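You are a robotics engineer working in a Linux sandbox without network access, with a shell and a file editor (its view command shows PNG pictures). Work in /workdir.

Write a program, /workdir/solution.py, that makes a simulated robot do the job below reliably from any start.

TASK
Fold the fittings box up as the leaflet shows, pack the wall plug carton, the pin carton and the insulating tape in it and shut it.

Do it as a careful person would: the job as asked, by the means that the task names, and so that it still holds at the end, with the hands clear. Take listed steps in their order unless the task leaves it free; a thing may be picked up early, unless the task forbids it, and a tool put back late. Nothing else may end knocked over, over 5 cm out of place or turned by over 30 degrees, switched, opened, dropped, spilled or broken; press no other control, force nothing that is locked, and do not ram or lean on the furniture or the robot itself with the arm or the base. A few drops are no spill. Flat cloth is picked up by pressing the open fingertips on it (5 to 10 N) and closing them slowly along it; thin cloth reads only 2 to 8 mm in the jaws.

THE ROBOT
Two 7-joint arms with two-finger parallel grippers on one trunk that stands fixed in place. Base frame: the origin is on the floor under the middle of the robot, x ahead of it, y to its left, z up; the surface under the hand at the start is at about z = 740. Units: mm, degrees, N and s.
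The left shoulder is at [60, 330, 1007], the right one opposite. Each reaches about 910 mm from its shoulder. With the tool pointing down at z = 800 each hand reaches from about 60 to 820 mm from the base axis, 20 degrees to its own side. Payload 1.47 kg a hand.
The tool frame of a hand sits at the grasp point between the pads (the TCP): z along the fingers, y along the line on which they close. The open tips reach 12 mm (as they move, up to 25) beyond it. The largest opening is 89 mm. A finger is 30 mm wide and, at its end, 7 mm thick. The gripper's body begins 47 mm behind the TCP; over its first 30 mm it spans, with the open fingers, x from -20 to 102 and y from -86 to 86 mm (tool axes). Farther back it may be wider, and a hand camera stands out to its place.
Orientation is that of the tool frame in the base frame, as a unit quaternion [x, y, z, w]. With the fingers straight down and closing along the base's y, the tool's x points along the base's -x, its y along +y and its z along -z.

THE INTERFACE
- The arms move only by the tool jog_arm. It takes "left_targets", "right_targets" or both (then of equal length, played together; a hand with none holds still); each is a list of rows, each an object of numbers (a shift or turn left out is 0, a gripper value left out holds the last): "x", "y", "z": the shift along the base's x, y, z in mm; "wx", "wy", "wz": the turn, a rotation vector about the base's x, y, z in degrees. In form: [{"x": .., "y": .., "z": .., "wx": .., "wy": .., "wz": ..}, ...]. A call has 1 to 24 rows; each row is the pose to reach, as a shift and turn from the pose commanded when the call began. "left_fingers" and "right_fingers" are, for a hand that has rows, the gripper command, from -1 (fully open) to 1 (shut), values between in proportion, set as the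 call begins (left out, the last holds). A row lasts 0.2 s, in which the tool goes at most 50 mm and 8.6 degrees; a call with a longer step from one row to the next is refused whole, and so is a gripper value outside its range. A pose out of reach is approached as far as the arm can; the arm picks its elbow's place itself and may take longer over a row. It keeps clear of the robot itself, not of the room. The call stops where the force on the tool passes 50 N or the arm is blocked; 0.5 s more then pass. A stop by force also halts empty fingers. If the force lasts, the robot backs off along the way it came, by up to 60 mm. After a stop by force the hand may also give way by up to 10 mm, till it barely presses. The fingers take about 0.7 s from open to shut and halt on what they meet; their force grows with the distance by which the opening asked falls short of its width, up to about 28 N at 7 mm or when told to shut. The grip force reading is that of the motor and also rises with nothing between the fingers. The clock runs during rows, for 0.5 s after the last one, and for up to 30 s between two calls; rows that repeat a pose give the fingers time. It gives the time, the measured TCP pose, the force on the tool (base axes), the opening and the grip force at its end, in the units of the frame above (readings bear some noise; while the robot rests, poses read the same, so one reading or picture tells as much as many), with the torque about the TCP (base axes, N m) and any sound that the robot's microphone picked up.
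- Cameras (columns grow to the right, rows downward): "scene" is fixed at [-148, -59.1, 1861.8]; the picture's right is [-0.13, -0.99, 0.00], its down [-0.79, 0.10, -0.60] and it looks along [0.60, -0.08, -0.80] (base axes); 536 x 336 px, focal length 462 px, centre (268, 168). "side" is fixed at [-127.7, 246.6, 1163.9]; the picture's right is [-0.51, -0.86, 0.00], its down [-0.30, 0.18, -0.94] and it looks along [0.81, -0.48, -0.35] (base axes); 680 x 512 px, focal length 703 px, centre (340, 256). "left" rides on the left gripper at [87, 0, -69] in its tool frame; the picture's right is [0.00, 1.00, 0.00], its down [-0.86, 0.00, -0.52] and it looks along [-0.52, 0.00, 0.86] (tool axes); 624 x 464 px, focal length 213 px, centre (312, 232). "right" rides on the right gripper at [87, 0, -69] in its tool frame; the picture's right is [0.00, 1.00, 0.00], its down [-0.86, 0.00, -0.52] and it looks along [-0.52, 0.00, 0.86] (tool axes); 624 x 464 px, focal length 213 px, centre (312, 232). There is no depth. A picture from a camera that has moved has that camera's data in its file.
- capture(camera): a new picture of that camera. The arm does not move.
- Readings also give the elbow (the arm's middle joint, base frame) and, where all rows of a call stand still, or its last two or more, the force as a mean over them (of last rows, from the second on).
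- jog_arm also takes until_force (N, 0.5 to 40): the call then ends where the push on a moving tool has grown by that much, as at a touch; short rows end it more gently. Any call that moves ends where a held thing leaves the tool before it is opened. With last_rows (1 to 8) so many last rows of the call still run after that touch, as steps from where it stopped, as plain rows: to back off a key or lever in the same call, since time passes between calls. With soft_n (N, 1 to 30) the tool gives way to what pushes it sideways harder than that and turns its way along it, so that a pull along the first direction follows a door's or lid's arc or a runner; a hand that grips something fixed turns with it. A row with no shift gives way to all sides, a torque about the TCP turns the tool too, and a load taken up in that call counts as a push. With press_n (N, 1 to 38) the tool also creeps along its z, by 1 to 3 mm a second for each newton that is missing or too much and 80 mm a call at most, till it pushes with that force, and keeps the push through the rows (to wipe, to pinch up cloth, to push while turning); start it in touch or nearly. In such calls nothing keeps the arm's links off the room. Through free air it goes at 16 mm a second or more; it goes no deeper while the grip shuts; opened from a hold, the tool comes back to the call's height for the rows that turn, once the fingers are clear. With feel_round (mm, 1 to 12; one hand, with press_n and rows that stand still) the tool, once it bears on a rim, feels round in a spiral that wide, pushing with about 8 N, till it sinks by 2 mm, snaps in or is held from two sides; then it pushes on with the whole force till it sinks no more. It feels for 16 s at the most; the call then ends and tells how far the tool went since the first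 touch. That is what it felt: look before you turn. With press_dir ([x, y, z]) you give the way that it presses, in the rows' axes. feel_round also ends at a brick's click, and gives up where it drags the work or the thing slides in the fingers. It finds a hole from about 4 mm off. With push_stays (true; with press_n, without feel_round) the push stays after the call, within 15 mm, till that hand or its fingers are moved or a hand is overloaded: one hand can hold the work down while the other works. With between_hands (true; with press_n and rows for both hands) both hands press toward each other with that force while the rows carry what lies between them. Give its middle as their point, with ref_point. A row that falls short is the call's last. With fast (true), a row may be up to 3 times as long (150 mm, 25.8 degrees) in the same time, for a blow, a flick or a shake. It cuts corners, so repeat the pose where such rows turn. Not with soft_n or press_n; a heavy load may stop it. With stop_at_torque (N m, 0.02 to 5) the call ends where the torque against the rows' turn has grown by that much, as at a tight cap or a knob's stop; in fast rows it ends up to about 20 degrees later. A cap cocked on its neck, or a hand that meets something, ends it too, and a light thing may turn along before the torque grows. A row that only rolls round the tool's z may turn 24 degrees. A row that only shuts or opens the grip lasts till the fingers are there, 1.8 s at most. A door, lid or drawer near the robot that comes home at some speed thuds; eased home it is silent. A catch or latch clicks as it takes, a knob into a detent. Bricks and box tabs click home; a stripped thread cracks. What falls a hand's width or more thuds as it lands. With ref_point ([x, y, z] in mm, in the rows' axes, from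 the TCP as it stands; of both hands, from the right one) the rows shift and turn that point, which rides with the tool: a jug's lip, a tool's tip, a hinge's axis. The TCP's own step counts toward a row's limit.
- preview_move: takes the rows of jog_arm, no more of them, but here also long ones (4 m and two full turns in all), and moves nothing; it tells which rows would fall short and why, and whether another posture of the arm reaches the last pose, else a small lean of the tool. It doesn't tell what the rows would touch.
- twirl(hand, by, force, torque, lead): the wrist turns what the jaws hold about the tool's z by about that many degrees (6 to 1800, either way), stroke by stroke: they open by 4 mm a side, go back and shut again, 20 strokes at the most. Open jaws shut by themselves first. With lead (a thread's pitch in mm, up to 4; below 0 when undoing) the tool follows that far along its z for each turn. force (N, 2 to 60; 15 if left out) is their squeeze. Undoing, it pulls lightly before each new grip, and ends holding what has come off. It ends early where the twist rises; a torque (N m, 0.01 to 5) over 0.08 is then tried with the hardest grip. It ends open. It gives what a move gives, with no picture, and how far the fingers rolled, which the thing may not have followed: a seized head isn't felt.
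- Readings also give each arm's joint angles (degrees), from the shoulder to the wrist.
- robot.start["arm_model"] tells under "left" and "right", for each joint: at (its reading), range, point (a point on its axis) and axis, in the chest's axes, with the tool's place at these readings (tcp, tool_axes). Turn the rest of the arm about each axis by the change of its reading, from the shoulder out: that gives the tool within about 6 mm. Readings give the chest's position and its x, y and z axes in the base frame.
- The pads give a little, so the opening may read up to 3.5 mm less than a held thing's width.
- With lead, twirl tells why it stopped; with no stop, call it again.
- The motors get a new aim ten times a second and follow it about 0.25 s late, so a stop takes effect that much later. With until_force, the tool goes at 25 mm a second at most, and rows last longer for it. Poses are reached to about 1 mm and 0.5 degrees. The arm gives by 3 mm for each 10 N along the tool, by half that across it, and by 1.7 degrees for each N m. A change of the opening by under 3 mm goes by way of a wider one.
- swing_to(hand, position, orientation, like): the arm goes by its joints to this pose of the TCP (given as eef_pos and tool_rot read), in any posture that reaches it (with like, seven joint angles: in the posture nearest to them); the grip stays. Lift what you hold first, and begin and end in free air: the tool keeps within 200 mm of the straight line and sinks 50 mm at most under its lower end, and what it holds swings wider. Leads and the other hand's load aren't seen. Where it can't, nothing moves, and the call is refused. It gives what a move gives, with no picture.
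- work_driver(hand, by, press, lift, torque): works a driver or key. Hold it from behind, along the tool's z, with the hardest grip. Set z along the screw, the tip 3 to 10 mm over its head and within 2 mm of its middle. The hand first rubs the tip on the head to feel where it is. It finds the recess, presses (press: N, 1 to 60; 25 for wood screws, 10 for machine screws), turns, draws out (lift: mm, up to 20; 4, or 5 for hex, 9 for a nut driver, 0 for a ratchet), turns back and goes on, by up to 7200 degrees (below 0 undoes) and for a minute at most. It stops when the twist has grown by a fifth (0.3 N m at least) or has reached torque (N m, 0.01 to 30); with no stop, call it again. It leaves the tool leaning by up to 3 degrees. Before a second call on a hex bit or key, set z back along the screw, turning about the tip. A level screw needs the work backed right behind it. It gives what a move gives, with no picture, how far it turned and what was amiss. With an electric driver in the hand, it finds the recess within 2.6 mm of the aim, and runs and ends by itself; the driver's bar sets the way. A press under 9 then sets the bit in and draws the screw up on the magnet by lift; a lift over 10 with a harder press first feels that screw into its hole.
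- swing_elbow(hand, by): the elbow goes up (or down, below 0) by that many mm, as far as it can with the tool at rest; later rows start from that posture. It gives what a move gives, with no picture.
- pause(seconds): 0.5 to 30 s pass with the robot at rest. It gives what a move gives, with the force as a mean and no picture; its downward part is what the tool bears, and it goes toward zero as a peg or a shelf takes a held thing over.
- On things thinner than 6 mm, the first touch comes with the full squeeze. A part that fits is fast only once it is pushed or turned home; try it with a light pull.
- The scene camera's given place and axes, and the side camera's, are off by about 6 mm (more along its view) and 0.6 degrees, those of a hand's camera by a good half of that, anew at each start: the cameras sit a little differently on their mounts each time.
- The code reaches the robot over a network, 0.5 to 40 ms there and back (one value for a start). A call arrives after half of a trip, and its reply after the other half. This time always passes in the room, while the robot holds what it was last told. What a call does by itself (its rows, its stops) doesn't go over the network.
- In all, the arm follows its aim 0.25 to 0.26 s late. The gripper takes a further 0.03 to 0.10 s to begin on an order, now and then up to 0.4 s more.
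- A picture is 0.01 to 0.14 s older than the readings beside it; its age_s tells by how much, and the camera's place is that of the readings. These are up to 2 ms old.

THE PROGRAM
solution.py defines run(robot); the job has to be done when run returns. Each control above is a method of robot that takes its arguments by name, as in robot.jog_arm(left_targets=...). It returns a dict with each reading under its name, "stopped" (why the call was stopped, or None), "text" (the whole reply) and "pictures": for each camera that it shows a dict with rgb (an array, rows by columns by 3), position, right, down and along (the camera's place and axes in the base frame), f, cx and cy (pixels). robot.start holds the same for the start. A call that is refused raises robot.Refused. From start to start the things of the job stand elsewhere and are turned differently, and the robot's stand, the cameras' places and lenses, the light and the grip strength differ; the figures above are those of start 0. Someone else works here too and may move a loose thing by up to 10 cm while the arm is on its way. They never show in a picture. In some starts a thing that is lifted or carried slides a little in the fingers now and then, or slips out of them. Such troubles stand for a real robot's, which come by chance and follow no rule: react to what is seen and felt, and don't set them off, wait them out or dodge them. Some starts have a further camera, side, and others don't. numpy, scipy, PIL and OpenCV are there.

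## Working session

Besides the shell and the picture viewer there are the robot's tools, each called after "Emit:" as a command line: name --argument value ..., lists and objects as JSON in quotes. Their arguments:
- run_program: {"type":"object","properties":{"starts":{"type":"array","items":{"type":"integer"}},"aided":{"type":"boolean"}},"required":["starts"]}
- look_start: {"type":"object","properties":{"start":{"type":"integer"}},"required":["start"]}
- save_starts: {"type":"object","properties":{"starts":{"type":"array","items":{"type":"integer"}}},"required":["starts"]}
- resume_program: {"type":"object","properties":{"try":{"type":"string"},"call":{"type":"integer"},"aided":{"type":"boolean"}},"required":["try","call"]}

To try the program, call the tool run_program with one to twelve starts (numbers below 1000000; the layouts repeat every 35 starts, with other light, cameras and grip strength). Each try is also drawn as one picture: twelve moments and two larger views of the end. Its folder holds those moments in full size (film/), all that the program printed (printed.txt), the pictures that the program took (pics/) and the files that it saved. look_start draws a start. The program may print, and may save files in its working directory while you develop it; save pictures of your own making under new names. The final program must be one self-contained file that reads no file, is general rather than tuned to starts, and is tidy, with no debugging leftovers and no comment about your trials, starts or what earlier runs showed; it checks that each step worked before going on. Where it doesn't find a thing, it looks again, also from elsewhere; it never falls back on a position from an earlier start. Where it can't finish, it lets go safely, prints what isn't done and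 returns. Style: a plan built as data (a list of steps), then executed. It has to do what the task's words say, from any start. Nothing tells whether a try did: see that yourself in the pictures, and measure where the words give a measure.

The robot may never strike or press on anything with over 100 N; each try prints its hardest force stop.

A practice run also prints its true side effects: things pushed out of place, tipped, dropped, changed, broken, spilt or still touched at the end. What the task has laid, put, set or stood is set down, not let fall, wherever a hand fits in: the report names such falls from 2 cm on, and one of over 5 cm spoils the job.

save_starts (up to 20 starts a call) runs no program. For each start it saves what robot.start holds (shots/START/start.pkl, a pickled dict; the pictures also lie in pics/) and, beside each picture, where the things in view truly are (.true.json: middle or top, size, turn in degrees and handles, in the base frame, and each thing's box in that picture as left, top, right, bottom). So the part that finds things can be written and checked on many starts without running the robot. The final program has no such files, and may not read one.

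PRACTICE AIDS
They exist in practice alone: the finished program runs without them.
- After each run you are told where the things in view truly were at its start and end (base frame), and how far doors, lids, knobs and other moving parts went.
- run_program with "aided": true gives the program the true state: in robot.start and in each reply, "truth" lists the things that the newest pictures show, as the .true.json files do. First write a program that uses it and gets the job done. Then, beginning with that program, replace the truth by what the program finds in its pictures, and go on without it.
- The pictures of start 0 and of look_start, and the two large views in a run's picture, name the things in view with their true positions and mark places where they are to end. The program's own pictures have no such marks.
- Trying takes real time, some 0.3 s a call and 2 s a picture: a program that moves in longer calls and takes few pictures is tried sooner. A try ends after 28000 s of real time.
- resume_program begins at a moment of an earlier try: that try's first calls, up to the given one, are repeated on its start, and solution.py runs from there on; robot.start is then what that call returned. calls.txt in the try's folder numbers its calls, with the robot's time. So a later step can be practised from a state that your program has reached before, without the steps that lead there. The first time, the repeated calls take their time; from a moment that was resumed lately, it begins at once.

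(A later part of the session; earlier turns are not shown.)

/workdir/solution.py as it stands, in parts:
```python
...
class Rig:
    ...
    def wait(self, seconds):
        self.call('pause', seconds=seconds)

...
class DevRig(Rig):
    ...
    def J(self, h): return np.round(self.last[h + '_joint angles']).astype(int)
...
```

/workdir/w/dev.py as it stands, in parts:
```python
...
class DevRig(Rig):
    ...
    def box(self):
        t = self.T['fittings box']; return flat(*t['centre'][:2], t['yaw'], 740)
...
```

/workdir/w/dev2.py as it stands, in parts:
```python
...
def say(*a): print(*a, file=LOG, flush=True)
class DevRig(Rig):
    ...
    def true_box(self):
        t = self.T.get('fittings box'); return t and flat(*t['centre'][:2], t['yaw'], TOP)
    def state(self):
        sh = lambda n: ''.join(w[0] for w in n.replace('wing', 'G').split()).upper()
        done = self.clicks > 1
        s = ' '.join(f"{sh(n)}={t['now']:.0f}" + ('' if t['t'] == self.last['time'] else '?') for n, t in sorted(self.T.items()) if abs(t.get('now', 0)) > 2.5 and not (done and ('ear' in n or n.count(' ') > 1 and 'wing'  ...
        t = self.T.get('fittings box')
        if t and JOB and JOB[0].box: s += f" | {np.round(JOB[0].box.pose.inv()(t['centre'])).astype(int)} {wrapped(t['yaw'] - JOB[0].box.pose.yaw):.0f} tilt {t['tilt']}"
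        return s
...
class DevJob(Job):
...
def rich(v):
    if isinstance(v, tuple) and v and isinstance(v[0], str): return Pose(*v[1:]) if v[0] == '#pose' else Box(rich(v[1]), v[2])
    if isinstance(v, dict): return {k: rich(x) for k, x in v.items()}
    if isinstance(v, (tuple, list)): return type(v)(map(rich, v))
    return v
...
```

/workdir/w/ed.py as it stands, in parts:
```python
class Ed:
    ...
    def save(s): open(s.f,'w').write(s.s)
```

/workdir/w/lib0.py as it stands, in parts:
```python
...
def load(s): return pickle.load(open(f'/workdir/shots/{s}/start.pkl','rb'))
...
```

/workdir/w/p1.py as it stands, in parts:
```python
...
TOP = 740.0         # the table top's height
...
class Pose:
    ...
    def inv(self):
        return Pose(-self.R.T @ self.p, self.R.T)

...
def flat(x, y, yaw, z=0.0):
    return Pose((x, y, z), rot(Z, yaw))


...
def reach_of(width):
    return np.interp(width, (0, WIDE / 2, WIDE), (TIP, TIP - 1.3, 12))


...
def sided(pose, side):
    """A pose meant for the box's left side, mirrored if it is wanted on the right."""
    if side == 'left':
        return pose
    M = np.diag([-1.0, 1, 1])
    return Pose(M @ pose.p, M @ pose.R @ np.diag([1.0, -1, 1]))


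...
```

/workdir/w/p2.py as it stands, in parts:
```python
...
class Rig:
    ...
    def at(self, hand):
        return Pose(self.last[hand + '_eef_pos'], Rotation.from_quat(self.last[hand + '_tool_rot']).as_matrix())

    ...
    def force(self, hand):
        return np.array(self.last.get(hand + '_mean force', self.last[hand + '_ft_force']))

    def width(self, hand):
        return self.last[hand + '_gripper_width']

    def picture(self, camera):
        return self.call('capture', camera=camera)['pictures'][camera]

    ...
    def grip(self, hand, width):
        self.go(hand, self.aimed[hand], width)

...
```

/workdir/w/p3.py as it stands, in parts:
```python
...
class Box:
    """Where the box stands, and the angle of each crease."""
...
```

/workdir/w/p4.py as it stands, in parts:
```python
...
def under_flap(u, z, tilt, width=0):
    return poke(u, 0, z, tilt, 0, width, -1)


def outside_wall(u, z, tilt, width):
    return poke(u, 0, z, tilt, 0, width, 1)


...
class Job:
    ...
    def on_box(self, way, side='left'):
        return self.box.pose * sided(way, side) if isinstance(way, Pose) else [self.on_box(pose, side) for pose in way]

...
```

Emit:
run_program --starts '[2004,1998]' --aided true

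```text
start 2004: the program ran to its end; ended at 213 s after 130 calls; force stops 0; side effects: fit box left front ear is still touched; fit box lid is still touched; fit box left dust is still touched; fit box left back ear is still touched; picture: runs/065_start2004/film.png
truly, at the start (base frame, mm): fittings box middle [527.0, -83.0, 741.0], turned -84.0 degrees; wall plug carton middle [575.0, 154.0, 749.0], turned 127.0 degrees; fittings box inside top [531.0, -82.0, 742.0], turned -84.0 degrees; pin carton middle [837.0, -288.0, 748.0], turned 122.0 degrees; insulating tape middle [513.0, 270.0, 748.0], turned -80.0 degrees; fittings box right inner wall middle [545.0, -245.0, 741.0], turned to -0.0 degrees (shut 90.0, open 0.0); fittings box right wall top middle [542.0, -217.0, 741.0], turned to -0.0 degrees (shut 90.0, open 0.0); fittings box right outer wall middle [539.0, -189.0, 741.0], turned to -0.0 degrees (shut 90.0, open 0.0); fittings box right front ear middle [466.0, -189.0, 741.0], turned to -0.0 degrees (shut 90.0, open 0.0); fittings box right back ear middle [611.0, -173.0, 741.0], turned to 0.0 degrees (shut 90.0, open 0.0); fittings box left inner wall middle [509.0, 79.0, 741.0], turned to -0.0 degrees (shut 90.0, open 0.0); fittings box right lid wing middle [686.0, -157.0, 741.0], turned to 0.0 degrees (shut 90.0, open 0.0); fittings box left wall top middle [512.0, 52.0, 741.0], turned to -0.0 degrees (shut 90.0, open 0.0); fittings box front wall middle [454.0, -91.0, 741.0], turned to 0.0 degrees (shut 90.0, open 0.0); fittings box left front ear middle [444.0, 8.0, 741.0], turned to -0.0 degrees (shut 90.0, open 0.0); fittings box back wall middle [601.0, -75.0, 741.0], turned to -0.0 degrees (shut 90.0, open 0.0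)
truly, at the end (base frame, mm): fittings box middle [469.0, -98.0, 741.0], turned -70.0 degrees; wall plug carton middle [575.0, 154.0, 749.0], turned 127.0 degrees; fittings box inside top [473.0, -97.0, 742.0], turned -70.0 degrees; pin carton middle [837.0, -288.0, 748.0], turned 122.0 degrees; insulating tape middle [513.0, 270.0, 748.0], turned -80.0 degrees; fittings box left back ear middle [468.0, -15.0, 765.0], turned to 89.9 degrees (shut 90.0, open 0.0); fittings box left front ear middle [416.0, -34.0, 766.0], turned to 89.8 degrees (shut 90.0, open 0.0); fittings box right wall top middle [497.0, -172.0, 793.0], turned to 95.2 degrees (shut 90.0, open 0.0); fittings box left outer wall middle [432.0, 2.0, 742.0], turned to 0.9 degrees (shut 90.0, open 0.0); fittings box right lid wing middle [554.0, -164.0, 841.0], turned to 0.4 degrees (shut 90.0, open 0.0); fittings box right inner wall middle [496.0, -169.0, 767.0], turned to 84.0 degrees (shut 90.0, open 0.0); fittings box right outer wall middle [498.0, -174.0, 767.0], turned to 89.5 degrees (shut 90.0, open 0.0); fittings box left wall top middle [422.0, 29.0, 742.0], turned to -0.0 degrees (shut 90.0, open 0.0); fittings box right front ear middle [470.0, -181.0, 766.0], turned to 89.4 degrees (shut 90.0, open 0.0); fittings box right back ear middle [522.0, -162.0, 765.0], turned to 89.4 degrees (shut 90.0, open 0.0); fittings box left lid wing middle [491.0, 8.0, 841.0], turned to -0.8 degrees (shut 90.0, open 0.0)
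truly, parts that move: fittings box right inner wall turns from 90 (shut) to 0 (open) degrees: -0 at the start, -0 to 106.4 on the way, 84 at the end; fittings box right wall top turns from 90 (shut) to 0 (open) degrees: -0 at the start, -0 to 102.9 on the way, 95.2 at the end; fittings box right outer wall turns from 90 (shut) to 0 (open) degrees: -0 at the start, -1.6 to 90.7 on the way, 89.5 at the end; fittings box right front ear turns from 90 (shut) to 0 (open) degrees: -0 at the start, -0 to 166 on the way, 89.4 at the end; fittings box right back ear turns from 90 (shut) to 0 (open) degrees: 0 at the start, -0.5 to 172 on the way, 89.4 at the end; fittings box left inner wall turns from 90 (shut) to 0 (open) degrees: -0 at the start, -0 to -0 on the way, -0 at the end; fittings box right lid wing turns from 90 (shut) to 0 (open) degrees: 0 at the start, 0 to 0.5 on the way, 0.4 at the end; fittings box left wall top turns from 90 (shut) to 0 (open) degrees: -0 at the start, -0 to -0 on the way, -0 at the end
END BW=91? FW=90? LBE=90 LFE=90 L=-10? RBE=89 RFE=89 RIW=84 ROW=90 RWT=95 | [1 2 1] -1 tilt 0

start 1998: the program ran to its end; ended at 48 s after 16 calls; force stops 0; side effects: none; picture: runs/065_start1998/film.png
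truly, at the start (base frame, mm): fittings box middle [617.0, 18.0, 741.0], turned -77.0 degrees; wall plug carton middle [774.0, 318.0, 749.0], turned -96.0 degrees; fittings box inside top [621.0, 19.0, 742.0], turned -77.0 degrees; pin carton middle [713.0, -204.0, 748.0], turned -21.0 degrees; insulating tape middle [625.0, 261.0, 748.0], turned -72.0 degrees; fittings box right front ear middle [568.0, -95.0, 741.0], turned to -0.0 degrees (shut 90.0, open 0.0); fittings box front wall middle [545.0, 2.0, 741.0], turned to 0.0 degrees (shut 90.0, open 0.0); fittings box right outer wall middle [641.0, -86.0, 741.0], turned to -0.0 degrees (shut 90.0, open 0.0); fittings box right wall top middle [647.0, -114.0, 741.0], turned to -0.0 degrees (shut 90.0, open 0.0); fittings box right inner wall middle [653.0, -141.0, 741.0], turned to -0.0 degrees (shut 90.0, open 0.0); wide washer middle [560.0, -303.0, 759.0], turned 0.0 degrees; fittings box left front ear middle [524.0, 99.0, 741.0], turned to -0.0 degrees (shut 90.0, open 0.0); fittings box right back ear middle [710.0, -63.0, 741.0], turned to 0.0 degrees (shut 90.0, open 0.0); fittings box back wall middle [690.0, 35.0, 741.0], turned to -0.0 degrees (shut 90.0, open 0.0); wide washer middle [560.0, -358.0, 759.0], turned 0.0 degrees; fittings box left outer wall middle [593.0, 122.0, 741.0], turned to -0.0 degrees (shut 90.0, open 0.0)
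truly, at the end (base frame, mm): fittings box middle [617.0, 18.0, 741.0], turned -77.0 degrees; wall plug carton middle [774.0, 318.0, 749.0], turned -96.0 degrees; fittings box inside top [621.0, 19.0, 742.0], turned -77.0 degrees; pin carton middle [713.0, -204.0, 748.0], turned -21.0 degrees; insulating tape middle [625.0, 261.0, 748.0], turned -72.0 degrees; wide washer middle [560.0, -413.0, 759.0], turned 0.0 degrees; wide washer middle [560.0, -358.0, 759.0], turned 0.0 degrees; wide washer middle [560.0, -468.0, 759.0], turned 0.0 degrees; washer holder middle [560.0, -385.0, 751.0], turned -90.0 degrees; wide washer middle [560.0, -303.0, 759.0], turned 0.0 degrees; dome nut middle [560.0, -550.0, 748.0], turned 0.0 degrees; dome nut middle [560.0, -597.0, 748.0], turned 25.0 degrees; dome nut middle [560.0, -644.0, 748.0], turned 50.0 degrees; bedside shelf middle [685.0, -490.0, 756.0], turned -90.0 degrees; fittings box left inner wall middle [581.0, 177.0, 741.0], turned to -0.0 degrees (shut 90.0, open 0.0); dome nut middle [560.0, -691.0, 748.0], turned 75.0 degrees
truly, parts that move: fittings box right front ear turns from 90 (shut) to 0 (open) degrees: -0 at the start, -0 to -0 on the way, -0 at the end; fittings box front wall turns from 90 (shut) to 0 (open) degrees: 0 at the start, 0 to 0 on the way, 0 at the end; fittings box right outer wall turns from 90 (shut) to 0 (open) degrees: -0 at the start, -0 to -0 on the way, -0 at the end; fittings box right wall top turns from 90 (shut) to 0 (open) degrees: -0 at the start, -0 to -0 on the way, -0 at the end; fittings box right inner wall turns from 90 (shut) to 0 (open) degrees: -0 at the start, -0 to -0 on the way, -0 at the end; fittings box left front ear turns from 90 (shut) to 0 (open) degrees: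 -0 at the start, -0 to -0 on the way, -0 at the end; fittings box right back ear turns from 90 (shut) to 0 (open) degrees: 0 at the start, 0 to 0 on the way, 0 at the end; fittings box back wall turns from 90 (shut) to 0 (open) degrees: -0 at the start, -0 to -0 on the way, -0 at the end
FAILED 3 slide the blank to the edge [16]: the left arm finds no way to its work
```

```bash
cd /workdir; cat runs/065_start1998/log.txt; echo; sed -n '/== 9/,$p' runs/065_start2004/log.txt; tail -22 runs/065_start2004/full.txt | cut -c1-260; echo; sed -n '100,135p' runs/064_start2004/calls.txt | tr '\n' ';'; echo; sed -n '100,135p' runs/065_start2004/calls.txt | tr '\n' ';'; ls runs/064_start2004/film
```

```text
== 0 find the box and the things [0] t=0 real=0 
   offsets [-0.61, 0.39, 5.62, -0.24, -0.29, -0.12] [0.96, 0.84, -1.17, 0.01, 0.01, 0.3] table [487.3 428.8] -90.18 leaflet [115.  385.8] wall [ 1.  -0.7] -0 z9 t0 pin  [ 0.5 -2.9] -1 z8 t0 insu [ 0.  -0.3] 0 z8 t0
== 1 choose where to work [15] t=27 real=19  | [0 0 1] 0 tilt 0
   W [535.  25.] -91 C [535.  -5.] -87 edge 360.0
== 2 clear the blank's way [15] t=27 real=38  | [0 0 1] 0 tilt 0
== 3 slide the blank to the edge [15] t=27 real=38  | [0 0 1] 0 tilt 0
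   REFUSED swing_to it found no way there; nothing moved
FAILED the left arm finds no way to its work [ -8 -28  -5 132  -2  75 -12] [ -7 -27  -5 132  -2  75 -11]  | [0 0 1] 0 tilt 0

== 9 hold the walls by the left ears [84] t=145 real=140 BW=78 FW=90 LBE=90? LFE=96 | [1 1 1] -0 tilt 0
   posture left [ 12.  21.  46. 122. -69.  57. -57.] cost 78
== 10 fold the right ears in [93] t=162 real=168 BW=91 FW=90 LBE=90 LFE=90 L=-9 | [ 2 -4  2] -0 tilt 1
   see [98] found 0.70 moved [ 1.6 -5.7] 0.4 fw 92 bw 87 lid -4 : BW=91 FW=90 LBE=90 LFE=90 L=-9 | [1 2 2] -1 tilt 1
   see [108] found 0.70 moved [-0.8  0.4] 0.1 fw 92 bw 87 lid -5 : BW=91 FW=90 LBE=90 LFE=90 L=-10 RBE=100? RFE=165? | [0 2 1] -1 tilt 1
   folded right back ear True 6.6 -0.6 95
   folded right front ear True 8.5 0.0 95
== 11 roll the right wall [108] t=190 real=203 BW=91 FW=90 LBE=90 LFE=90 L=-10 RBE=100? RFE=165? | [0 2 1] -1 tilt 1
   see [113] found 0.63 moved [ 0.4 -0.4] 0.0 fw 90 bw 87 lid -5 : BW=91 FW=90 LBE=90 LFE=90 L=-10 RBE=100? RFE=165? | [0 2 1] -1 tilt 1
   [129] heard: click
END BW=91? FW=90? LBE=90 LFE=90 L=-10? RBE=89 RFE=89 RIW=84 ROW=90 RWT=95 | [1 2 1] -1 tilt 0 real=235
105 jog_arm 189 BW=91 FW=90 LBE=90 LFE=90 L=-10 RBE=100? RFE=165? | [0 2 1] -1 tilt 1 l: [445. -23. 774.] F[1. 2. 4.] w2.0 [ -6  41  52 114 -45  48 -87] r: [ 560. -286.  866.] F[-0. -0.  0.] w0.2 [-14  33   2  95  39  85 131]
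106 pause 190 BW=91 FW=90 LBE=90 LFE=90 L=-10 RBE=100? RFE=165? | [0 2 1] -1 tilt 1 l: [445. -23. 774.] F[-0.  0.  4.] w2.0 [ -6  41  52 114 -45  48 -87] r: [ 560. -286.  866.] F[-0. -0.  0.] w0.2 [-14  33   2  96  39  85 131]
109 swing_to 192 BW=91 FW=90 LBE=90 LFE=90 L=-10 RBE=100? RFE=165? | [0 2 1] -1 tilt 1 l: [445. -23. 774.] F[0. 0. 3.] w2.0 [ -6  41  52 114 -45  48 -87] r: [ 550. -316.  865.] F[ 0. -0. -1.] w0.2 [  2  37 -24  93  49  97 122]
110 jog_arm 192 BW=91 FW=90 LBE=90 LFE=90 L=-10 RBE=100? RFE=165? | [0 2 1] -1 tilt 1 l: [445. -23. 774.] F[0. 0. 4.] w2.0 [ -6  41  52 114 -45  48 -87] r: [ 551. -316.  865.] F[ 0. -0. -0.] w0.2 [  2  37 -24  93  49  97 122]
111 pause 194 BW=91 FW=90 LBE=90 LFE=90 L=-10 RBE=100? RFE=165? | [0 2 1] -1 tilt 1 l: [445. -23. 774.] F[-0.  0.  4.] w2.0 [ -6  41  52 114 -45  48 -87] r: [ 551. -316.  865.] F[ 0.  0. -0.] w0.2 [  2  37 -24  93  49  97 122]
114 jog_arm 195 BW=91 FW=90 LBE=90 LFE=90 LOW=9 L=-10 RBE=100? RFE=165? | [ 0  1 14] -1 tilt 9 l: [443. -18. 774.] F[1. 0. 4.] w2.0 [-12  38  54 122 -48  34 -87] r: [ 552. -318.  767.] F[ 0. -0. -0.] w0.2 [  0  48 -21  92  52  90 116]
115 jog_arm 196 BW=91 FW=90 LBE=90 LFE=90 LOW=9 L=-10? RBE=100? RFE=165? | [ 0  1 14] -1 tilt 9 l: [443. -18. 774.] F[0. 0. 4.] w2.0 [-12  38  54 122 -48  34 -87] r: [ 538. -280.  767.] F[-0.  1.  0.] w0.2 [  4  44 -20  99  53  86 116]
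116 jog_arm 197 BW=91 FW=90 LBE=90 LFE=90 L=-10? RBE=100? RFE=165? RIW=8 ROW=20 RWT=8 | [1 2 2] -1 tilt 1 l: [445. -23. 774.] F[1. 0. 4.] w2.0 [ -6  41  52 114 -44  48 -88] r: [ 534. -273.  783.] F[ 0. -1. -0.] w0.2 [  5  41 -21 101  53  86 117]
117 jog_arm 198 BW=91 FW=90? LBE=90 LFE=90 L=-10? RBE=100? RFE=165? RIW=5 ROW=58 RWT=6 | [1 2 2] -1 tilt 1 l: [445. -23. 774.] F[-0.  1.  5.] w2.0 [ -6  41  52 114 -44  48 -88] r: [ 520. -234.  824.] F[-1.  0. -0.] w0.2 [ 14  29 -22 110  50  78 124]
118 jog_arm 200 BW=91 FW=90? LBE=90 LFE=90 L=-10? RBE=100? RFE=165? RIW=4 ROW=63 RWT=5 | [1 2 2] -1 tilt 1 l: [445. -23. 774.] F[0. 1. 6.] w2.0 [ -6  41  52 114 -44  48 -88] r: [ 522. -240.  809.] F[ 1. -1.  0.] w40.0 [ 13  31 -22 110  51  77 122]
119 jog_arm 201 BW=91? FW=90? LBE=90 LFE=90 L=-10? RBE=100 RFE=95 RIW=3 ROW=86 RWT=4 | [1 2 2] -1 tilt 1 l: [445. -23. 774.] F[-1.  0.  4.] w2.0 [ -5  41  52 114 -44  48 -88] r: [ 511. -210.  810.] F[ 0. -1.  0.] w40.0 [ 16  29 -20 113  52  74 124]
120 jog_arm 202 BW=91? FW=90? LBE=90 LFE=91 L=-10? RBE=100 RFE=98 RIW=9 ROW=91 RWT=64 | [0 1 1] -1 tilt 0 l: [445. -22. 773.] F[-0.  0.  5.] w2.0 [ -5  41  52 114 -44  48 -88] r: [ 499. -179.  805.] F[ 1. -1.  1.] w40.4 [ 18  27 -19 117  54  71 125]
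121 jog_arm 204 BW=91 FW=90 LBE=90 LFE=90 L=-10? RBE=96 RFE=96 RIW=37 ROW=91 RWT=103 | [0 2 1] -1 tilt 0 l: [445. -23. 773.] F[0. 1. 5.] w2.0 [ -5  41  52 114 -44  48 -88] r: [ 490. -157.  778.] F[ 0. -0.  2.] w40.1 [ 52  20 -30 129  18  34 168]
122 jog_arm 205 BW=91? FW=90 LBE=90 LFE=90 L=-10? RBE=94 RFE=94 RIW=58 ROW=90 RWT=102 | [1 2 1] -1 tilt 0 l: [445. -23. 773.] F[-1. -0.  5.] w2.0 [ -5  41  52 114 -44  48 -88] r: [ 494. -165.  777.] F[-1. -0.  1.] w20.5 [ 51  20 -30 129  19  34 167]
123 jog_arm 206 BW=91? FW=90 LBE=90 LFE=90 L=-10? RBE=94 RFE=94 RIW=58 ROW=90 RWT=102 | [1 2 1] -1 tilt 0 l: [445. -23. 773.] F[-0.  1.  4.] w2.0 [ -5  41  52 114 -44  48 -88] r: [ 494. -165.  776.] F[ 0. -0.  2.] w20.5 [ 51  20 -30 129  19  34 167]
124 jog_arm 208 BW=91? FW=90? LBE=90 LFE=90 L=-10? RBE=90 RFE=90 RIW=106 ROW=90 RWT=74 | [1 2 1] -1 tilt 0 l: [445. -23. 774.] F[-0.  0.  4.] w2.0 [ -5  41  52 114 -45  48 -88] r: [ 496. -172.  777.] F[-1. -2.  2.] w6.9 [ 51  20 -31 129  18  34 166]
125 jog_arm 208 BW=91? FW=90? LBE=90 LFE=90 L=-10? RBE=90 RFE=90 RIW=106 ROW=90 RWT=74 | [1 2 1] -1 tilt 0 l: [445. -23. 774.] F[-1. -0.  4.] w2.0 [ -5  41  52 114 -45  48 -88] r: [ 496. -172.  777.] F[ 0. -2.  3.] w6.9 [ 51  20 -31 129  18  34 166]
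126 jog_arm 209 BW=91? FW=90? LBE=90 LFE=90 L=-10? RBE=90 RFE=90 RIW=98 ROW=90 RWT=81 | [1 2 1] -1 tilt 0 l: [445. -23. 774.] F[-0. -0.  4.] w2.0 [ -5  41  52 114 -44  48 -88] r: [ 495. -171.  776.] F[-0. -1.  0.] w20.2 [ 51  20 -31 130  18  34 166]
127 jog_arm 210 BW=91? FW=90? LBE=90 LFE=90 L=-10? RBE=90 RFE=90 RIW=98 ROW=90 RWT=81 | [1 2 1] -1 tilt 0 l: [445. -23. 774.] F[-1. -0.  4.] w2.0 [ -5  41  52 114 -44  48 -88] r: [ 496. -172.  836.] F[ 0. -0.  0.] w20.2 [ 54  12 -35 128  10  42 172]
128 jog_arm 211 BW=91? FW=90? LBE=90 LFE=90 L=-10? RBE=90 RFE=90 RIW=97 ROW=90 RWT=82 | [1 2 1] -1 tilt 0 l: [445. -23. 774.] F[0. 0. 5.] w2.0 [ -5  41  52 114 -44  48 -88] r: [ 496. -171.  827.] F[ 0. -0.  1.] w0.1 [ 54  13 -34 128  11  41 171]
129 jog_arm 212 BW=91? FW=90? LBE=90 LFE=90 L=-10? RBE=89 RFE=89 RIW=84 ROW=90 RWT=95 | [1 2 1] -1 tilt 0 l: [445. -23. 773.] F[ 0. -1.  2.] w2.0 [ -5  41  52 114 -45  48 -88] r: [ 496. -171.  818.] F[-5. -1. 14.] w0.1 [ 53  15 -34 129  13  40 170]
130 jog_arm 213 BW=91? FW=90? LBE=90 LFE=90 L=-10? RBE=89 RFE=89 RIW=84 ROW=90 RWT=95 | [1 2 1] -1 tilt 0 l: [445. -23. 774.] F[-0.  1.  5.] w2.0 [ -5  41  52 114 -44  48 -88] r: [ 496. -170.  830.] F[-1.  0. -0.] w0.1 [ 54  13 -34 128  11  41 172]

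100 194.3 s jog_arm;101 196.2 s jog_arm;102 197.2 s pause;103 197.2 s capture;104 197.2 s capture;105 198.7 s swing_to;106 199.4 s jog_arm;107 200.4 s pause;108 200.4 s capture;109 200.5 s capture;110 201.7 s jog_arm;111 202.6 s jog_arm;112 203.7 s jog_arm;113 205.0 s jog_arm;114 206.2 s jog_arm;115 207.5 s jog_arm;116 208.6 s jog_arm;117 210.9 s jog_arm;118 211.6 s jog_arm;119 212.3 s jog_arm;120 213.5 s jog_arm;121 214.2 s jog_arm;122 215.1 s jog_arm;123 216.2 s jog_arm;124 216.9 s jog_arm;125 218.2 s jog_arm;126 219.1 s jog_arm;127 220.3 s jog_arm;128 221.6 s jog_arm;129 222.4 s jog_arm;130 223.1 s jog_arm;131 224.3 s jog_arm;132 225.0 s jog_arm;133 230.9 s jog_arm;134 232.2 s jog_arm;135 233.2 s pause;
100 187.8 s jog_arm;101 189.2 s jog_arm;102 190.2 s pause;103 190.2 s capture;104 190.2 s capture;105 191.8 s swing_to;106 192.5 s jog_arm;107 193.5 s pause;108 193.5 s capture;109 193.5 s capture;110 194.9 s jog_arm;111 195.8 s jog_arm;112 196.9 s jog_arm;113 198.4 s jog_arm;114 199.6 s jog_arm;115 200.7 s jog_arm;116 201.8 s jog_arm;117 204.2 s jog_arm;118 205.4 s jog_arm;119 206.1 s jog_arm;120 207.5 s jog_arm;121 208.2 s jog_arm;122 209.1 s jog_arm;123 210.0 s jog_arm;124 211.2 s jog_arm;125 212.5 s jog_arm;126 213.2 s jog_arm;00_0s.png
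01_21s.png
02_43s.png
03_61s.png
04_79s.png
05_98s.png
06_113s.png
07_139s.png
08_165s.png
09_199s.png
10_222s.png
11_257s.png
```

```bash
cd /workdir; cat w/p1.py w/p2.py w/p3.py w/p4.py > solution.py; echo "RESUME, FIRST, LAST, GIVE_UP = None, 0, 0, False" >> solution.py; cat w/dev2.py >> solution.py; cat >> solution.py <<'E'
def run(robot):
    st = rich(pickle.load(open('/workdir/runs/065_start2004/state_11.pkl', 'rb')))
    class Again:
        Refused = robot.Refused
        start = {**st['rig']['last'], 'arm_model': st['model'], **robot.start}
        def __getattr__(s, k): return getattr(robot, k)
    job = DevJob(Again()); JOB.append(job); g = job.rig; hand = 'right'
    nominal = sided(under_flap(-168, 28, 52), hand)
    est = g.at(hand) * nominal.inv()
    say('est', est.p, est.yaw, est.R[2])
    b = flat(0, 0, est.yaw); p = g.at(hand).p - b(nominal.p)
    job.box = Box(flat(p[0], p[1], est.yaw, TOP)); g.aimed[hand] = job.box.pose * nominal
    def go(*way, width=None, **o):
        g.go(hand, job.on_box(way, hand), width, **o)
        t = g.true_box(); say(g.state(), 'tip', t.inv()(g.at(hand)(0, 0, reach_of(g.width(hand)))), g.force(hand).round(), g.width(hand))
    go(under_flap(-150, 50, 50), under_flap(-128, 66, 45), step=15)
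    go(under_flap(-122, 66, 45, 40), width=40)
    go(under_flap(-90, 66, 45, 40), step=15)
    go(outside_wall(-84.5, 33, 45, 40), step=15); g.picture('right'); g.picture('left')
    go(outside_wall(-83, 28, 30, 40), outside_wall(-83, 22, 15, 40), outside_wall(-83, 14, 0, 40), step=10, turn=5); g.picture('right'); g.picture('left')
    go(outside_wall(-82.5, 12, 0, 20), width=20)
    g.grip(hand, 20)
    go(outside_wall(-82, 12, 0, 7), width=0)
    g.grip(hand, 0)
    g.grip(hand, 20)
    go(outside_wall(-88, 70, 0, 20)); g.picture('right'); g.picture('left')
    go(outside_wall(-78, 62, 0, 0), width=0)
    go(outside_wall(-78, 46, 0, 0), step=5)
    go(outside_wall(-78, 66, 0, 0))
E
python3 -m py_compile solution.py
```

```text
(no output)
```

Emit:
resume_program --try "064_start2004" --call 112 --aided true

```text
start 2004: the program ran to its end; ended at 219 s after 20 calls; force stops 0; side effects: fit box left front ear is still touched; fit box lid is still touched; fit box left dust is still touched; fit box left back ear is still touched; picture: runs/066_start2004/film.png
truly, at the start (base frame, mm): fittings box middle [527.0, -83.0, 741.0], turned -84.0 degrees; wall plug carton middle [575.0, 154.0, 749.0], turned 127.0 degrees; fittings box inside top [531.0, -82.0, 742.0], turned -84.0 degrees; pin carton middle [837.0, -288.0, 748.0], turned 122.0 degrees; insulating tape middle [513.0, 270.0, 748.0], turned -80.0 degrees; fittings box right inner wall middle [545.0, -245.0, 741.0], turned to -0.0 degrees (shut 90.0, open 0.0); fittings box right wall top middle [542.0, -217.0, 741.0], turned to -0.0 degrees (shut 90.0, open 0.0); fittings box right outer wall middle [539.0, -189.0, 741.0], turned to -0.0 degrees (shut 90.0, open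 0.0); fittings box right front ear middle [466.0, -189.0, 741.0], turned to -0.0 degrees (shut 90.0, open 0.0); fittings box right back ear middle [611.0, -173.0, 741.0], turned to 0.0 degrees (shut 90.0, open 0.0); fittings box left inner wall middle [509.0, 79.0, 741.0], turned to -0.0 degrees (shut 90.0, open 0.0); fittings box right lid wing middle [686.0, -157.0, 741.0], turned to 0.0 degrees (shut 90.0, open 0.0); fittings box left wall top middle [512.0, 52.0, 741.0], turned to -0.0 degrees (shut 90.0, open 0.0); fittings box front wall middle [454.0, -91.0, 741.0], turned to 0.0 degrees (shut 90.0, open 0.0); fittings box left front ear middle [444.0, 8.0, 741.0], turned to -0.0 degrees (shut 90.0, open 0.0); fittings box back wall middle [601.0, -75.0, 741.0], turned to -0.0 degrees (shut 90.0, open 0.0)
truly, at the end (base frame, mm): fittings box middle [470.0, -99.0, 741.0], turned -70.0 degrees; wall plug carton middle [575.0, 154.0, 749.0], turned 127.0 degrees; fittings box inside top [474.0, -98.0, 742.0], turned -70.0 degrees; pin carton middle [837.0, -288.0, 748.0], turned 122.0 degrees; insulating tape middle [513.0, 270.0, 748.0], turned -80.0 degrees; fittings box left back ear middle [469.0, -16.0, 765.0], turned to 89.9 degrees (shut 90.0, open 0.0); fittings box left front ear middle [417.0, -35.0, 765.0], turned to 89.8 degrees (shut 90.0, open 0.0); fittings box right wall top middle [498.0, -173.0, 793.0], turned to 95.4 degrees (shut 90.0, open 0.0); fittings box left outer wall middle [433.0, 1.0, 741.0], turned to 0.9 degrees (shut 90.0, open 0.0); fittings box right lid wing middle [555.0, -166.0, 841.0], turned to 0.3 degrees (shut 90.0, open 0.0); fittings box right inner wall middle [497.0, -170.0, 767.0], turned to 83.7 degrees (shut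 90.0, open 0.0); fittings box right outer wall middle [499.0, -175.0, 767.0], turned to 89.5 degrees (shut 90.0, open 0.0); fittings box left wall top middle [423.0, 28.0, 742.0], turned to -0.0 degrees (shut 90.0, open 0.0); fittings box right front ear middle [472.0, -183.0, 765.0], turned to 89.4 degrees (shut 90.0, open 0.0); fittings box right back ear middle [524.0, -163.0, 765.0], turned to 89.4 degrees (shut 90.0, open 0.0); fittings box left lid wing middle [491.0, 6.0, 841.0], turned to -0.5 degrees (shut 90.0, open 0.0)
truly, parts that move: fittings box right inner wall turns from 90 (shut) to 0 (open) degrees: -0 at the start, -0 to 108.4 on the way, 83.7 at the end; fittings box right wall top turns from 90 (shut) to 0 (open) degrees: -0 at the start, -0 to 102.8 on the way, 95.4 at the end; fittings box right outer wall turns from 90 (shut) to 0 (open) degrees: -0 at the start, -1.5 to 90.7 on the way, 89.5 at the end; fittings box right front ear turns from 90 (shut) to 0 (open) degrees: -0 at the start, -0 to 166.2 on the way, 89.4 at the end; fittings box right back ear turns from 90 (shut) to 0 (open) degrees: 0 at the start, -0.5 to 172 on the way, 89.4 at the end; fittings box left inner wall turns from 90 (shut) to 0 (open) degrees: -0 at the start, -0 to -0 on the way, -0 at the end; fittings box right lid wing turns from 90 (shut) to 0 (open) degrees: 0 at the start, 0 to 0.4 on the way, 0.3 at the end; fittings box left wall top turns from 90 (shut) to 0 (open) degrees: -0 at the start, -0 to -0 on the way, -0 at the end
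```

```bash
cd /workdir; cat runs/066_start2004/log.txt; cat runs/066_start2004/calls.txt | tail -22 | tr '\n' ';'; ls runs/066_start2004/pics
```

```text
est [ 468.9 -100.4  738.9] -69.23932812585491 [ 0. -0.  1.]
BW=90 FW=90? LBE=90 LFE=90 RIW=5 ROW=57 RWT=6 | [-1  2  1] -1 tilt 0 tip [128.    0.6  65.9] [-0.  0. -0.] 0.0
BW=90 FW=90? LBE=90 LFE=90 RIW=4 ROW=63 RWT=5 | [-1  2  1] -1 tilt 0 tip [135.9   0.8  52.5] [ 0. -0. -0.] 40.4
BW=90? FW=90? LBE=90 LFE=90 RBE=100 RFE=96 RIW=3 ROW=86 RWT=4 | [-1  2  1] -1 tilt 0 tip [103.8   0.3  52.2] [ 0. -0. -1.] 40.4
BW=90? FW=90? LBE=90 LFE=90 RBE=100 RFE=98 RIW=9 ROW=91 RWT=65 | [-2  2  1] -1 tilt 0 tip [71.9 -0.3 47.6] [ 1. -2.  1.] 40.3
BW=90 FW=90 LBE=90 LFE=90 RBE=96 RFE=96 RIW=37 ROW=91 RWT=103 | [0 2 1] -1 tilt 0 tip [63.2 -1.1 14.1] [-1.  0.  1.] 40.1
BW=90? FW=90 LBE=90 LFE=90 RBE=94 RFE=94 RIW=58 ROW=90 RWT=103 | [0 2 1] -1 tilt 0 tip [71.4 -1.2 12.9] [-0.  3.  2.] 20.7
BW=90? FW=90? LBE=90 LFE=90 RBE=90 RFE=90 RIW=108 ROW=90 RWT=72 | [-1  2  1] -1 tilt 0 tip [79.2 -0.8 13.8] [-0.  0.  5.] 6.5
BW=90? FW=90? LBE=90 LFE=90 RBE=90 RFE=89 RIW=98 ROW=90 RWT=81 | [-1  2  1] -1 tilt 0 tip [79.4 -0.4 71.4] [ 1. -0. -1.] 20.5
BW=90? FW=90? LBE=90 LFE=90 RBE=90 RFE=89 RIW=98 ROW=90 RWT=81 | [-1  2  1] -1 tilt 0 tip [78.6  0.2 63.3] [ 0. -1. -0.] 0.1
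   [19] heard: click
BW=90? FW=90? LBE=90 LFE=90 RBE=90 RFE=89 RIW=84 ROW=90 RWT=95 | [-1  2  1] -1 tilt 0 tip [78.   0.5 53.5] [-5. -2. 16.] 0.1
BW=90? FW=90? LBE=90 LFE=90 RBE=89 RFE=89 RIW=84 ROW=90 RWT=95 | [-1  2  1] -1 tilt 0 tip [77.9 -0.2 65.4] [0. 0. 0.] 0.1
111 203.0 s jog_arm;112 204.1 s jog_arm;113 205.6 s jog_arm;114 206.8 s jog_arm;115 207.9 s jog_arm;116 209.0 s jog_arm;117 209.0 s capture;118 209.0 s capture;119 211.3 s jog_arm;120 211.3 s capture;121 211.4 s capture;122 212.6 s jog_arm;123 213.3 s jog_arm;124 214.0 s jog_arm;125 214.7 s jog_arm;126 215.6 s jog_arm;127 216.5 s jog_arm;128 216.5 s capture;129 216.5 s capture;130 217.3 s jog_arm;131 218.6 s jog_arm;132 219.3 s jog_arm;144_right.json
144_right.png
145_left.json
145_left.png
147_right.json
147_right.png
148_left.json
148_left.png
155_right.json
155_right.png
156_left.json
156_left.png
```

```bash
cd /workdir; python3 - <<'E'
s=open('solution.py').read()
i=s.rindex('def run(robot):')
s=s[:i]+'''def run(robot):
    st = rich(pickle.load(open('/workdir/runs/065_start2004/state_11.pkl', 'rb')))
    class Again:
        Refused = robot.Refused
        start = {**st['rig']['last'], 'arm_model': st['model'], **robot.start}
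        def __getattr__(s, k): return getattr(robot, k)
    job = DevJob(Again()); JOB.append(job); g = job.rig; hand = 'right'
    say(robot.start['text'][:1500])
    g.wait(0.5); g.picture('right'); g.picture('left')
    t = g.true_box(); say(g.state(), 'tip', t.inv()(g.at(hand)(0, 0, reach_of(g.width(hand)))), g.force(hand).round(), g.width(hand), g.J(hand), (t.inv() * g.at(hand)).R)
'''
open('solution.py','w').write(s)
E
python3 - <<'E'
from PIL import Image
import glob
fs=sorted(glob.glob('/workdir/runs/064_start2004/film/*'))[-3:]
ims=[Image.open(f) for f in fs]; print([i.size for i in ims])
W=sum(i.size[0] for i in ims[1:]); im=Image.new('RGB',(W,ims[0].size[1])); x=0
for i in ims[1:]: im.paste(i,(x,0)); x+=i.size[0]
im.save('/workdir/a.png')
E
```

```text
[(640, 400), (640, 400), (640, 400)]
```

Emit:
resume_program --try "064_start2004" --call 117 --aided true

```text
start 2004: the program ran to its end; ended at 213 s after 3 calls; force stops 0; side effects: fit box left front ear is still touched; fit box lid is still touched; fit box left dust is still touched; fit box left back ear is still touched; fit box right inner is still touched; picture: runs/067_start2004/film.png
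truly, at the start (base frame, mm): fittings box middle [527.0, -83.0, 741.0], turned -84.0 degrees; wall plug carton middle [575.0, 154.0, 749.0], turned 127.0 degrees; fittings box inside top [531.0, -82.0, 742.0], turned -84.0 degrees; pin carton middle [837.0, -288.0, 748.0], turned 122.0 degrees; insulating tape middle [513.0, 270.0, 748.0], turned -80.0 degrees; fittings box right inner wall middle [545.0, -245.0, 741.0], turned to -0.0 degrees (shut 90.0, open 0.0); fittings box right wall top middle [542.0, -217.0, 741.0], turned to -0.0 degrees (shut 90.0, open 0.0); fittings box right outer wall middle [539.0, -189.0, 741.0], turned to -0.0 degrees (shut 90.0, open 0.0); fittings box right front ear middle [466.0, -189.0, 741.0], turned to -0.0 degrees (shut 90.0, open 0.0); fittings box right back ear middle [611.0, -173.0, 741.0], turned to 0.0 degrees (shut 90.0, open 0.0); fittings box left inner wall middle [509.0, 79.0, 741.0], turned to -0.0 degrees (shut 90.0, open 0.0); fittings box right lid wing middle [686.0, -157.0, 741.0], turned to 0.0 degrees (shut 90.0, open 0.0); fittings box left wall top middle [512.0, 52.0, 741.0], turned to -0.0 degrees (shut 90.0, open 0.0); fittings box front wall middle [454.0, -91.0, 741.0], turned to 0.0 degrees (shut 90.0, open 0.0); fittings box left front ear middle [444.0, 8.0, 741.0], turned to -0.0 degrees (shut 90.0, open 0.0); fittings box back wall middle [601.0, -75.0, 741.0], turned to -0.0 degrees (shut 90.0, open 0.0)
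truly, at the end (base frame, mm): fittings box middle [470.0, -99.0, 741.0], turned -70.0 degrees; wall plug carton middle [575.0, 154.0, 749.0], turned 127.0 degrees; fittings box inside top [474.0, -97.0, 742.0], turned -70.0 degrees; pin carton middle [837.0, -288.0, 748.0], turned 122.0 degrees; insulating tape middle [513.0, 270.0, 748.0], turned -80.0 degrees; fittings box right inner wall middle [491.0, -154.0, 772.0], turned to 37.0 degrees (shut 90.0, open 0.0); fittings box right outer wall middle [498.0, -174.0, 767.0], turned to 90.6 degrees (shut 90.0, open 0.0); fittings box right wall top middle [497.0, -172.0, 792.0], turned to 102.9 degrees (shut 90.0, open 0.0); fittings box left back ear middle [469.0, -16.0, 765.0], turned to 90.3 degrees (shut 90.0, open 0.0); fittings box left front ear middle [417.0, -35.0, 765.0], turned to 90.3 degrees (shut 90.0, open 0.0); fittings box right front ear middle [470.0, -180.0, 765.0], turned to 95.5 degrees (shut 90.0, open 0.0); fittings box right back ear middle [523.0, -161.0, 765.0], turned to 95.5 degrees (shut 90.0, open 0.0); fittings box left outer wall middle [433.0, 2.0, 741.0], turned to 1.0 degrees (shut 90.0, open 0.0); fittings box left wall top middle [424.0, 28.0, 742.0], turned to -0.0 degrees (shut 90.0, open 0.0); fittings box front wall middle [425.0, -115.0, 767.0], turned to 90.0 degrees (shut 90.0, open 0.0); fittings box back wall middle [516.0, -82.0, 767.0], turned to 89.8 degrees (shut 90.0, open 0.0)
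truly, parts that move: fittings box right inner wall turns from 90 (shut) to 0 (open) degrees: -0 at the start, -0 to 37 on the way, 37 at the end; fittings box right wall top turns from 90 (shut) to 0 (open) degrees: -0 at the start, -0 to 102.9 on the way, 102.9 at the end; fittings box right outer wall turns from 90 (shut) to 0 (open) degrees: -0 at the start, -0 to 90.6 on the way, 90.6 at the end; fittings box right front ear turns from 90 (shut) to 0 (open) degrees: -0 at the start, -0 to 98 on the way, 95.5 at the end; fittings box right back ear turns from 90 (shut) to 0 (open) degrees: 0 at the start, 0 to 99.8 on the way, 95.5 at the end; fittings box left inner wall turns from 90 (shut) to 0 (open) degrees: -0 at the start, -0 to -0 on the way, -0 at the end; fittings box right lid wing turns from 90 (shut) to 0 (open) degrees: 0 at the start, 0 to 0.3 on the way, 0.3 at the end; fittings box left wall top turns from 90 (shut) to 0 (open) degrees: -0 at the start, -0 to -0 on the way, -0 at the end
```

```bash
cd /workdir; cat runs/067_start2004/log.txt | tail -4; ls runs/067_start2004/pics runs/067_start2004/film runs/066_start2004/film | tr '\n' ' '; cat runs/067_start2004/calls.txt | sed -n '105,125p' | tr '\n' ';'; python3 - <<'E'
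from PIL import Image
import glob
a=Image.open('/workdir/runs/064_start2004/film/10_222s.png').crop((170,130,330,330)).resize((480,600),Image.LANCZOS)
b=Image.open('/workdir/runs/064_start2004/pics/135_right.png')
c=Image.open(sorted(glob.glob('/workdir/runs/067_start2004/film/*'))[-1]).crop((170,130,330,330)).resize((480,600),Image.LANCZOS)
im=Image.new('RGB',(960+624,600)); im.paste(a,(0,0)); im.paste(c,(480,0)); im.paste(b,(960,0)); im.save('/workdir/a.png')
E
```

```text
chest axes: [[1.0, 0.0, 0.0001], [0.0, 1.0, 0.0], [-0.0001, 0.0, 1.0]]
BW=90 FW=90 LBE=90 LFE=90 RBE=96 RFE=96 RIW=37 ROW=91 RWT=103 tip [63.1 -0.9 13.9] [1. 0. 2.] 39.9 [ 53  20 -31 130  18  34 168] [[ 0. -1.  0.]
 [-1. -0.  0.]
 [-0. -0. -1.]]
runs/066_start2004/film: 00_0s.png 01_14s.png 02_43s.png 03_55s.png 04_73s.png 05_84s.png 06_103s.png 07_118s.png 08_147s.png 09_164s.png 10_198s.png 11_219s.png  runs/067_start2004/film: 00_203s.png 01_203s.png 02_203s.png 03_203s.png 04_203s.png 05_203s.png 06_213s.png 07_213s.png 08_213s.png 09_213s.png 10_213s.png 11_213s.png  runs/067_start2004/pics: 147_right.json 147_right.png 148_left.json 148_left.png 105 198.7 s swing_to;106 199.4 s jog_arm;107 200.4 s pause;108 200.4 s capture;109 200.5 s capture;110 201.7 s jog_arm;111 202.6 s jog_arm;112 204.1 s jog_arm;113 205.6 s jog_arm;114 206.8 s jog_arm;115 208.0 s jog_arm;116 209.1 s jog_arm;117 212.2 s jog_arm;118 213.2 s pause;119 213.2 s capture;120 213.2 s capture;
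```

View /workdir/a.png

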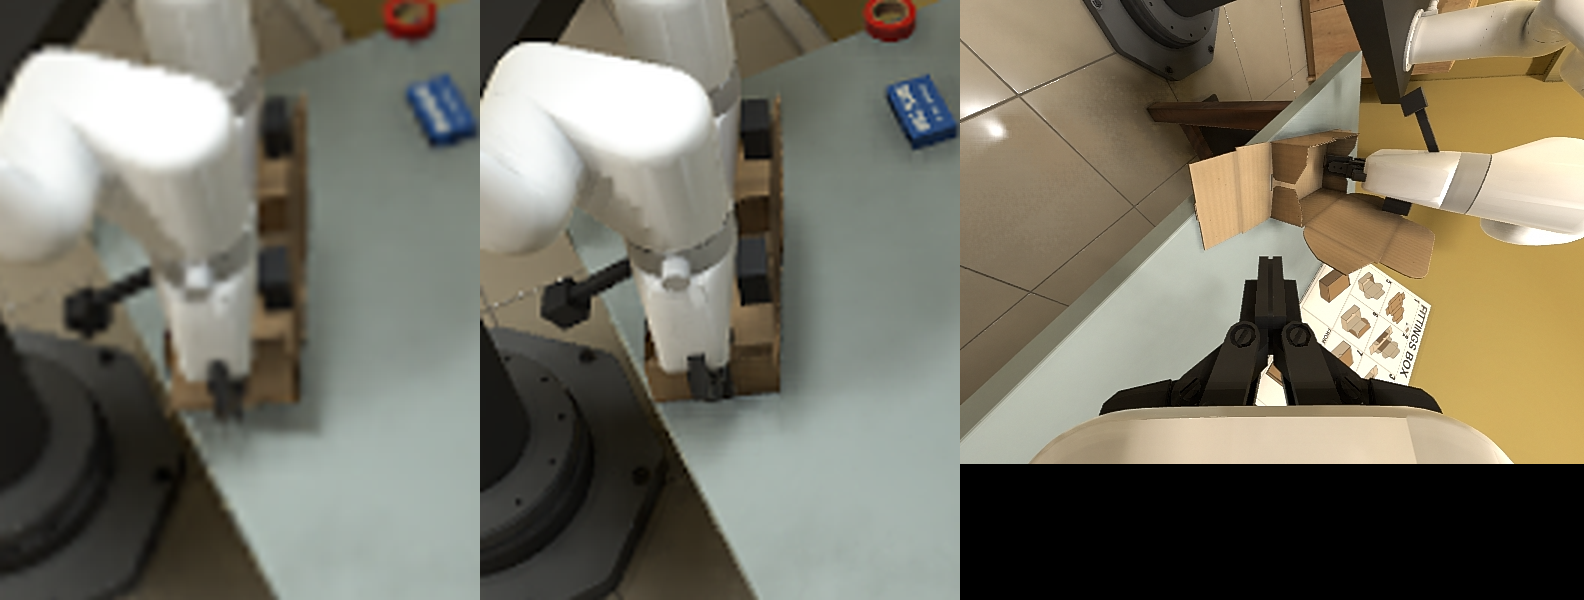

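```bash
cd /workdir; cp solution.py w/probe.py; printf 'def run(robot):\n    pass\n' > solution.py
```

```text
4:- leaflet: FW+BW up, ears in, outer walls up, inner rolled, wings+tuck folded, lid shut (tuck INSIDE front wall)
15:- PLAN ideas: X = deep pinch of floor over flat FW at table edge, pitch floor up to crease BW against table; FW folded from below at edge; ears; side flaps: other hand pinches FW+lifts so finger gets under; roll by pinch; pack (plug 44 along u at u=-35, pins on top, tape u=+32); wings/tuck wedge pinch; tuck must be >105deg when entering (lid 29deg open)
18: L: left ears, left flap roll + squeeze (keeps pinch = holder); R: right ears, right roll; pack; wings/tuck/lid
```

Emit:
resume_program --try "064_start1998" --call 1

```text
start 1998: the program ran to its end; ended at 4 s after 0 calls; force stops 0; side effects: none; picture: runs/068_start1998/film.png
truly, at the start (base frame, mm): fittings box middle [617.0, 18.0, 741.0], turned -77.0 degrees; wall plug carton middle [774.0, 318.0, 749.0], turned -96.0 degrees; fittings box inside top [621.0, 19.0, 742.0], turned -77.0 degrees; pin carton middle [713.0, -204.0, 748.0], turned -21.0 degrees; insulating tape middle [625.0, 261.0, 748.0], turned -72.0 degrees; fittings box right front ear middle [568.0, -95.0, 741.0], turned to -0.0 degrees (shut 90.0, open 0.0); fittings box front wall middle [545.0, 2.0, 741.0], turned to 0.0 degrees (shut 90.0, open 0.0); fittings box right outer wall middle [641.0, -86.0, 741.0], turned to -0.0 degrees (shut 90.0, open 0.0); fittings box right wall top middle [647.0, -114.0, 741.0], turned to -0.0 degrees (shut 90.0, open 0.0); fittings box right inner wall middle [653.0, -141.0, 741.0], turned to -0.0 degrees (shut 90.0, open 0.0); wide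 washer middle [560.0, -303.0, 759.0], turned 0.0 degrees; fittings box left front ear middle [524.0, 99.0, 741.0], turned to -0.0 degrees (shut 90.0, open 0.0); fittings box right back ear middle [710.0, -63.0, 741.0], turned to 0.0 degrees (shut 90.0, open 0.0); fittings box back wall middle [690.0, 35.0, 741.0], turned to -0.0 degrees (shut 90.0, open 0.0); wide washer middle [560.0, -358.0, 759.0], turned 0.0 degrees; fittings box left outer wall middle [593.0, 122.0, 741.0], turned to -0.0 degrees (shut 90.0, open 0.0)
truly, at the end (base frame, mm): fittings box middle [617.0, 18.0, 741.0], turned -77.0 degrees; wall plug carton middle [774.0, 318.0, 749.0], turned -96.0 degrees; fittings box inside top [621.0, 19.0, 742.0], turned -77.0 degrees; pin carton middle [713.0, -204.0, 748.0], turned -21.0 degrees; insulating tape middle [625.0, 261.0, 748.0], turned -72.0 degrees; fittings box right front ear middle [568.0, -95.0, 741.0], turned to -0.0 degrees (shut 90.0, open 0.0); fittings box front wall middle [545.0, 2.0, 741.0], turned to 0.0 degrees (shut 90.0, open 0.0); fittings box right outer wall middle [641.0, -86.0, 741.0], turned to -0.0 degrees (shut 90.0, open 0.0); fittings box right wall top middle [647.0, -114.0, 741.0], turned to -0.0 degrees (shut 90.0, open 0.0); fittings box right inner wall middle [653.0, -141.0, 741.0], turned to -0.0 degrees (shut 90.0, open 0.0); wide washer middle [560.0, -303.0, 759.0], turned 0.0 degrees; fittings box left front ear middle [524.0, 99.0, 741.0], turned to -0.0 degrees (shut 90.0, open 0.0); fittings box right back ear middle [710.0, -63.0, 741.0], turned to 0.0 degrees (shut 90.0, open 0.0); fittings box back wall middle [690.0, 35.0, 741.0], turned to -0.0 degrees (shut 90.0, open 0.0); wide washer middle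 [560.0, -358.0, 759.0], turned 0.0 degrees; fittings box left outer wall middle [593.0, 122.0, 741.0], turned to -0.0 degrees (shut 90.0, open 0.0)
truly, parts that move: fittings box right front ear turns from 90 (shut) to 0 (open) degrees: -0 at the start, -0 to -0 on the way, -0 at the end; fittings box front wall turns from 90 (shut) to 0 (open) degrees: 0 at the start, 0 to 0 on the way, 0 at the end; fittings box right outer wall turns from 90 (shut) to 0 (open) degrees: -0 at the start, -0 to -0 on the way, -0 at the end; fittings box right wall top turns from 90 (shut) to 0 (open) degrees: -0 at the start, -0 to -0 on the way, -0 at the end; fittings box right inner wall turns from 90 (shut) to 0 (open) degrees: -0 at the start, -0 to -0 on the way, -0 at the end; fittings box left front ear turns from 90 (shut) to 0 (open) degrees: -0 at the start, -0 to -0 on the way, -0 at the end; fittings box right back ear turns from 90 (shut) to 0 (open) degrees: 0 at the start, 0 to 0 on the way, 0 at the end; fittings box back wall turns from 90 (shut) to 0 (open) degrees: -0 at the start, -0 to -0 on the way, -0 at the end
```

```bash
cd /workdir; cp w/probe.py solution.py
```

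```text
(no output)
```

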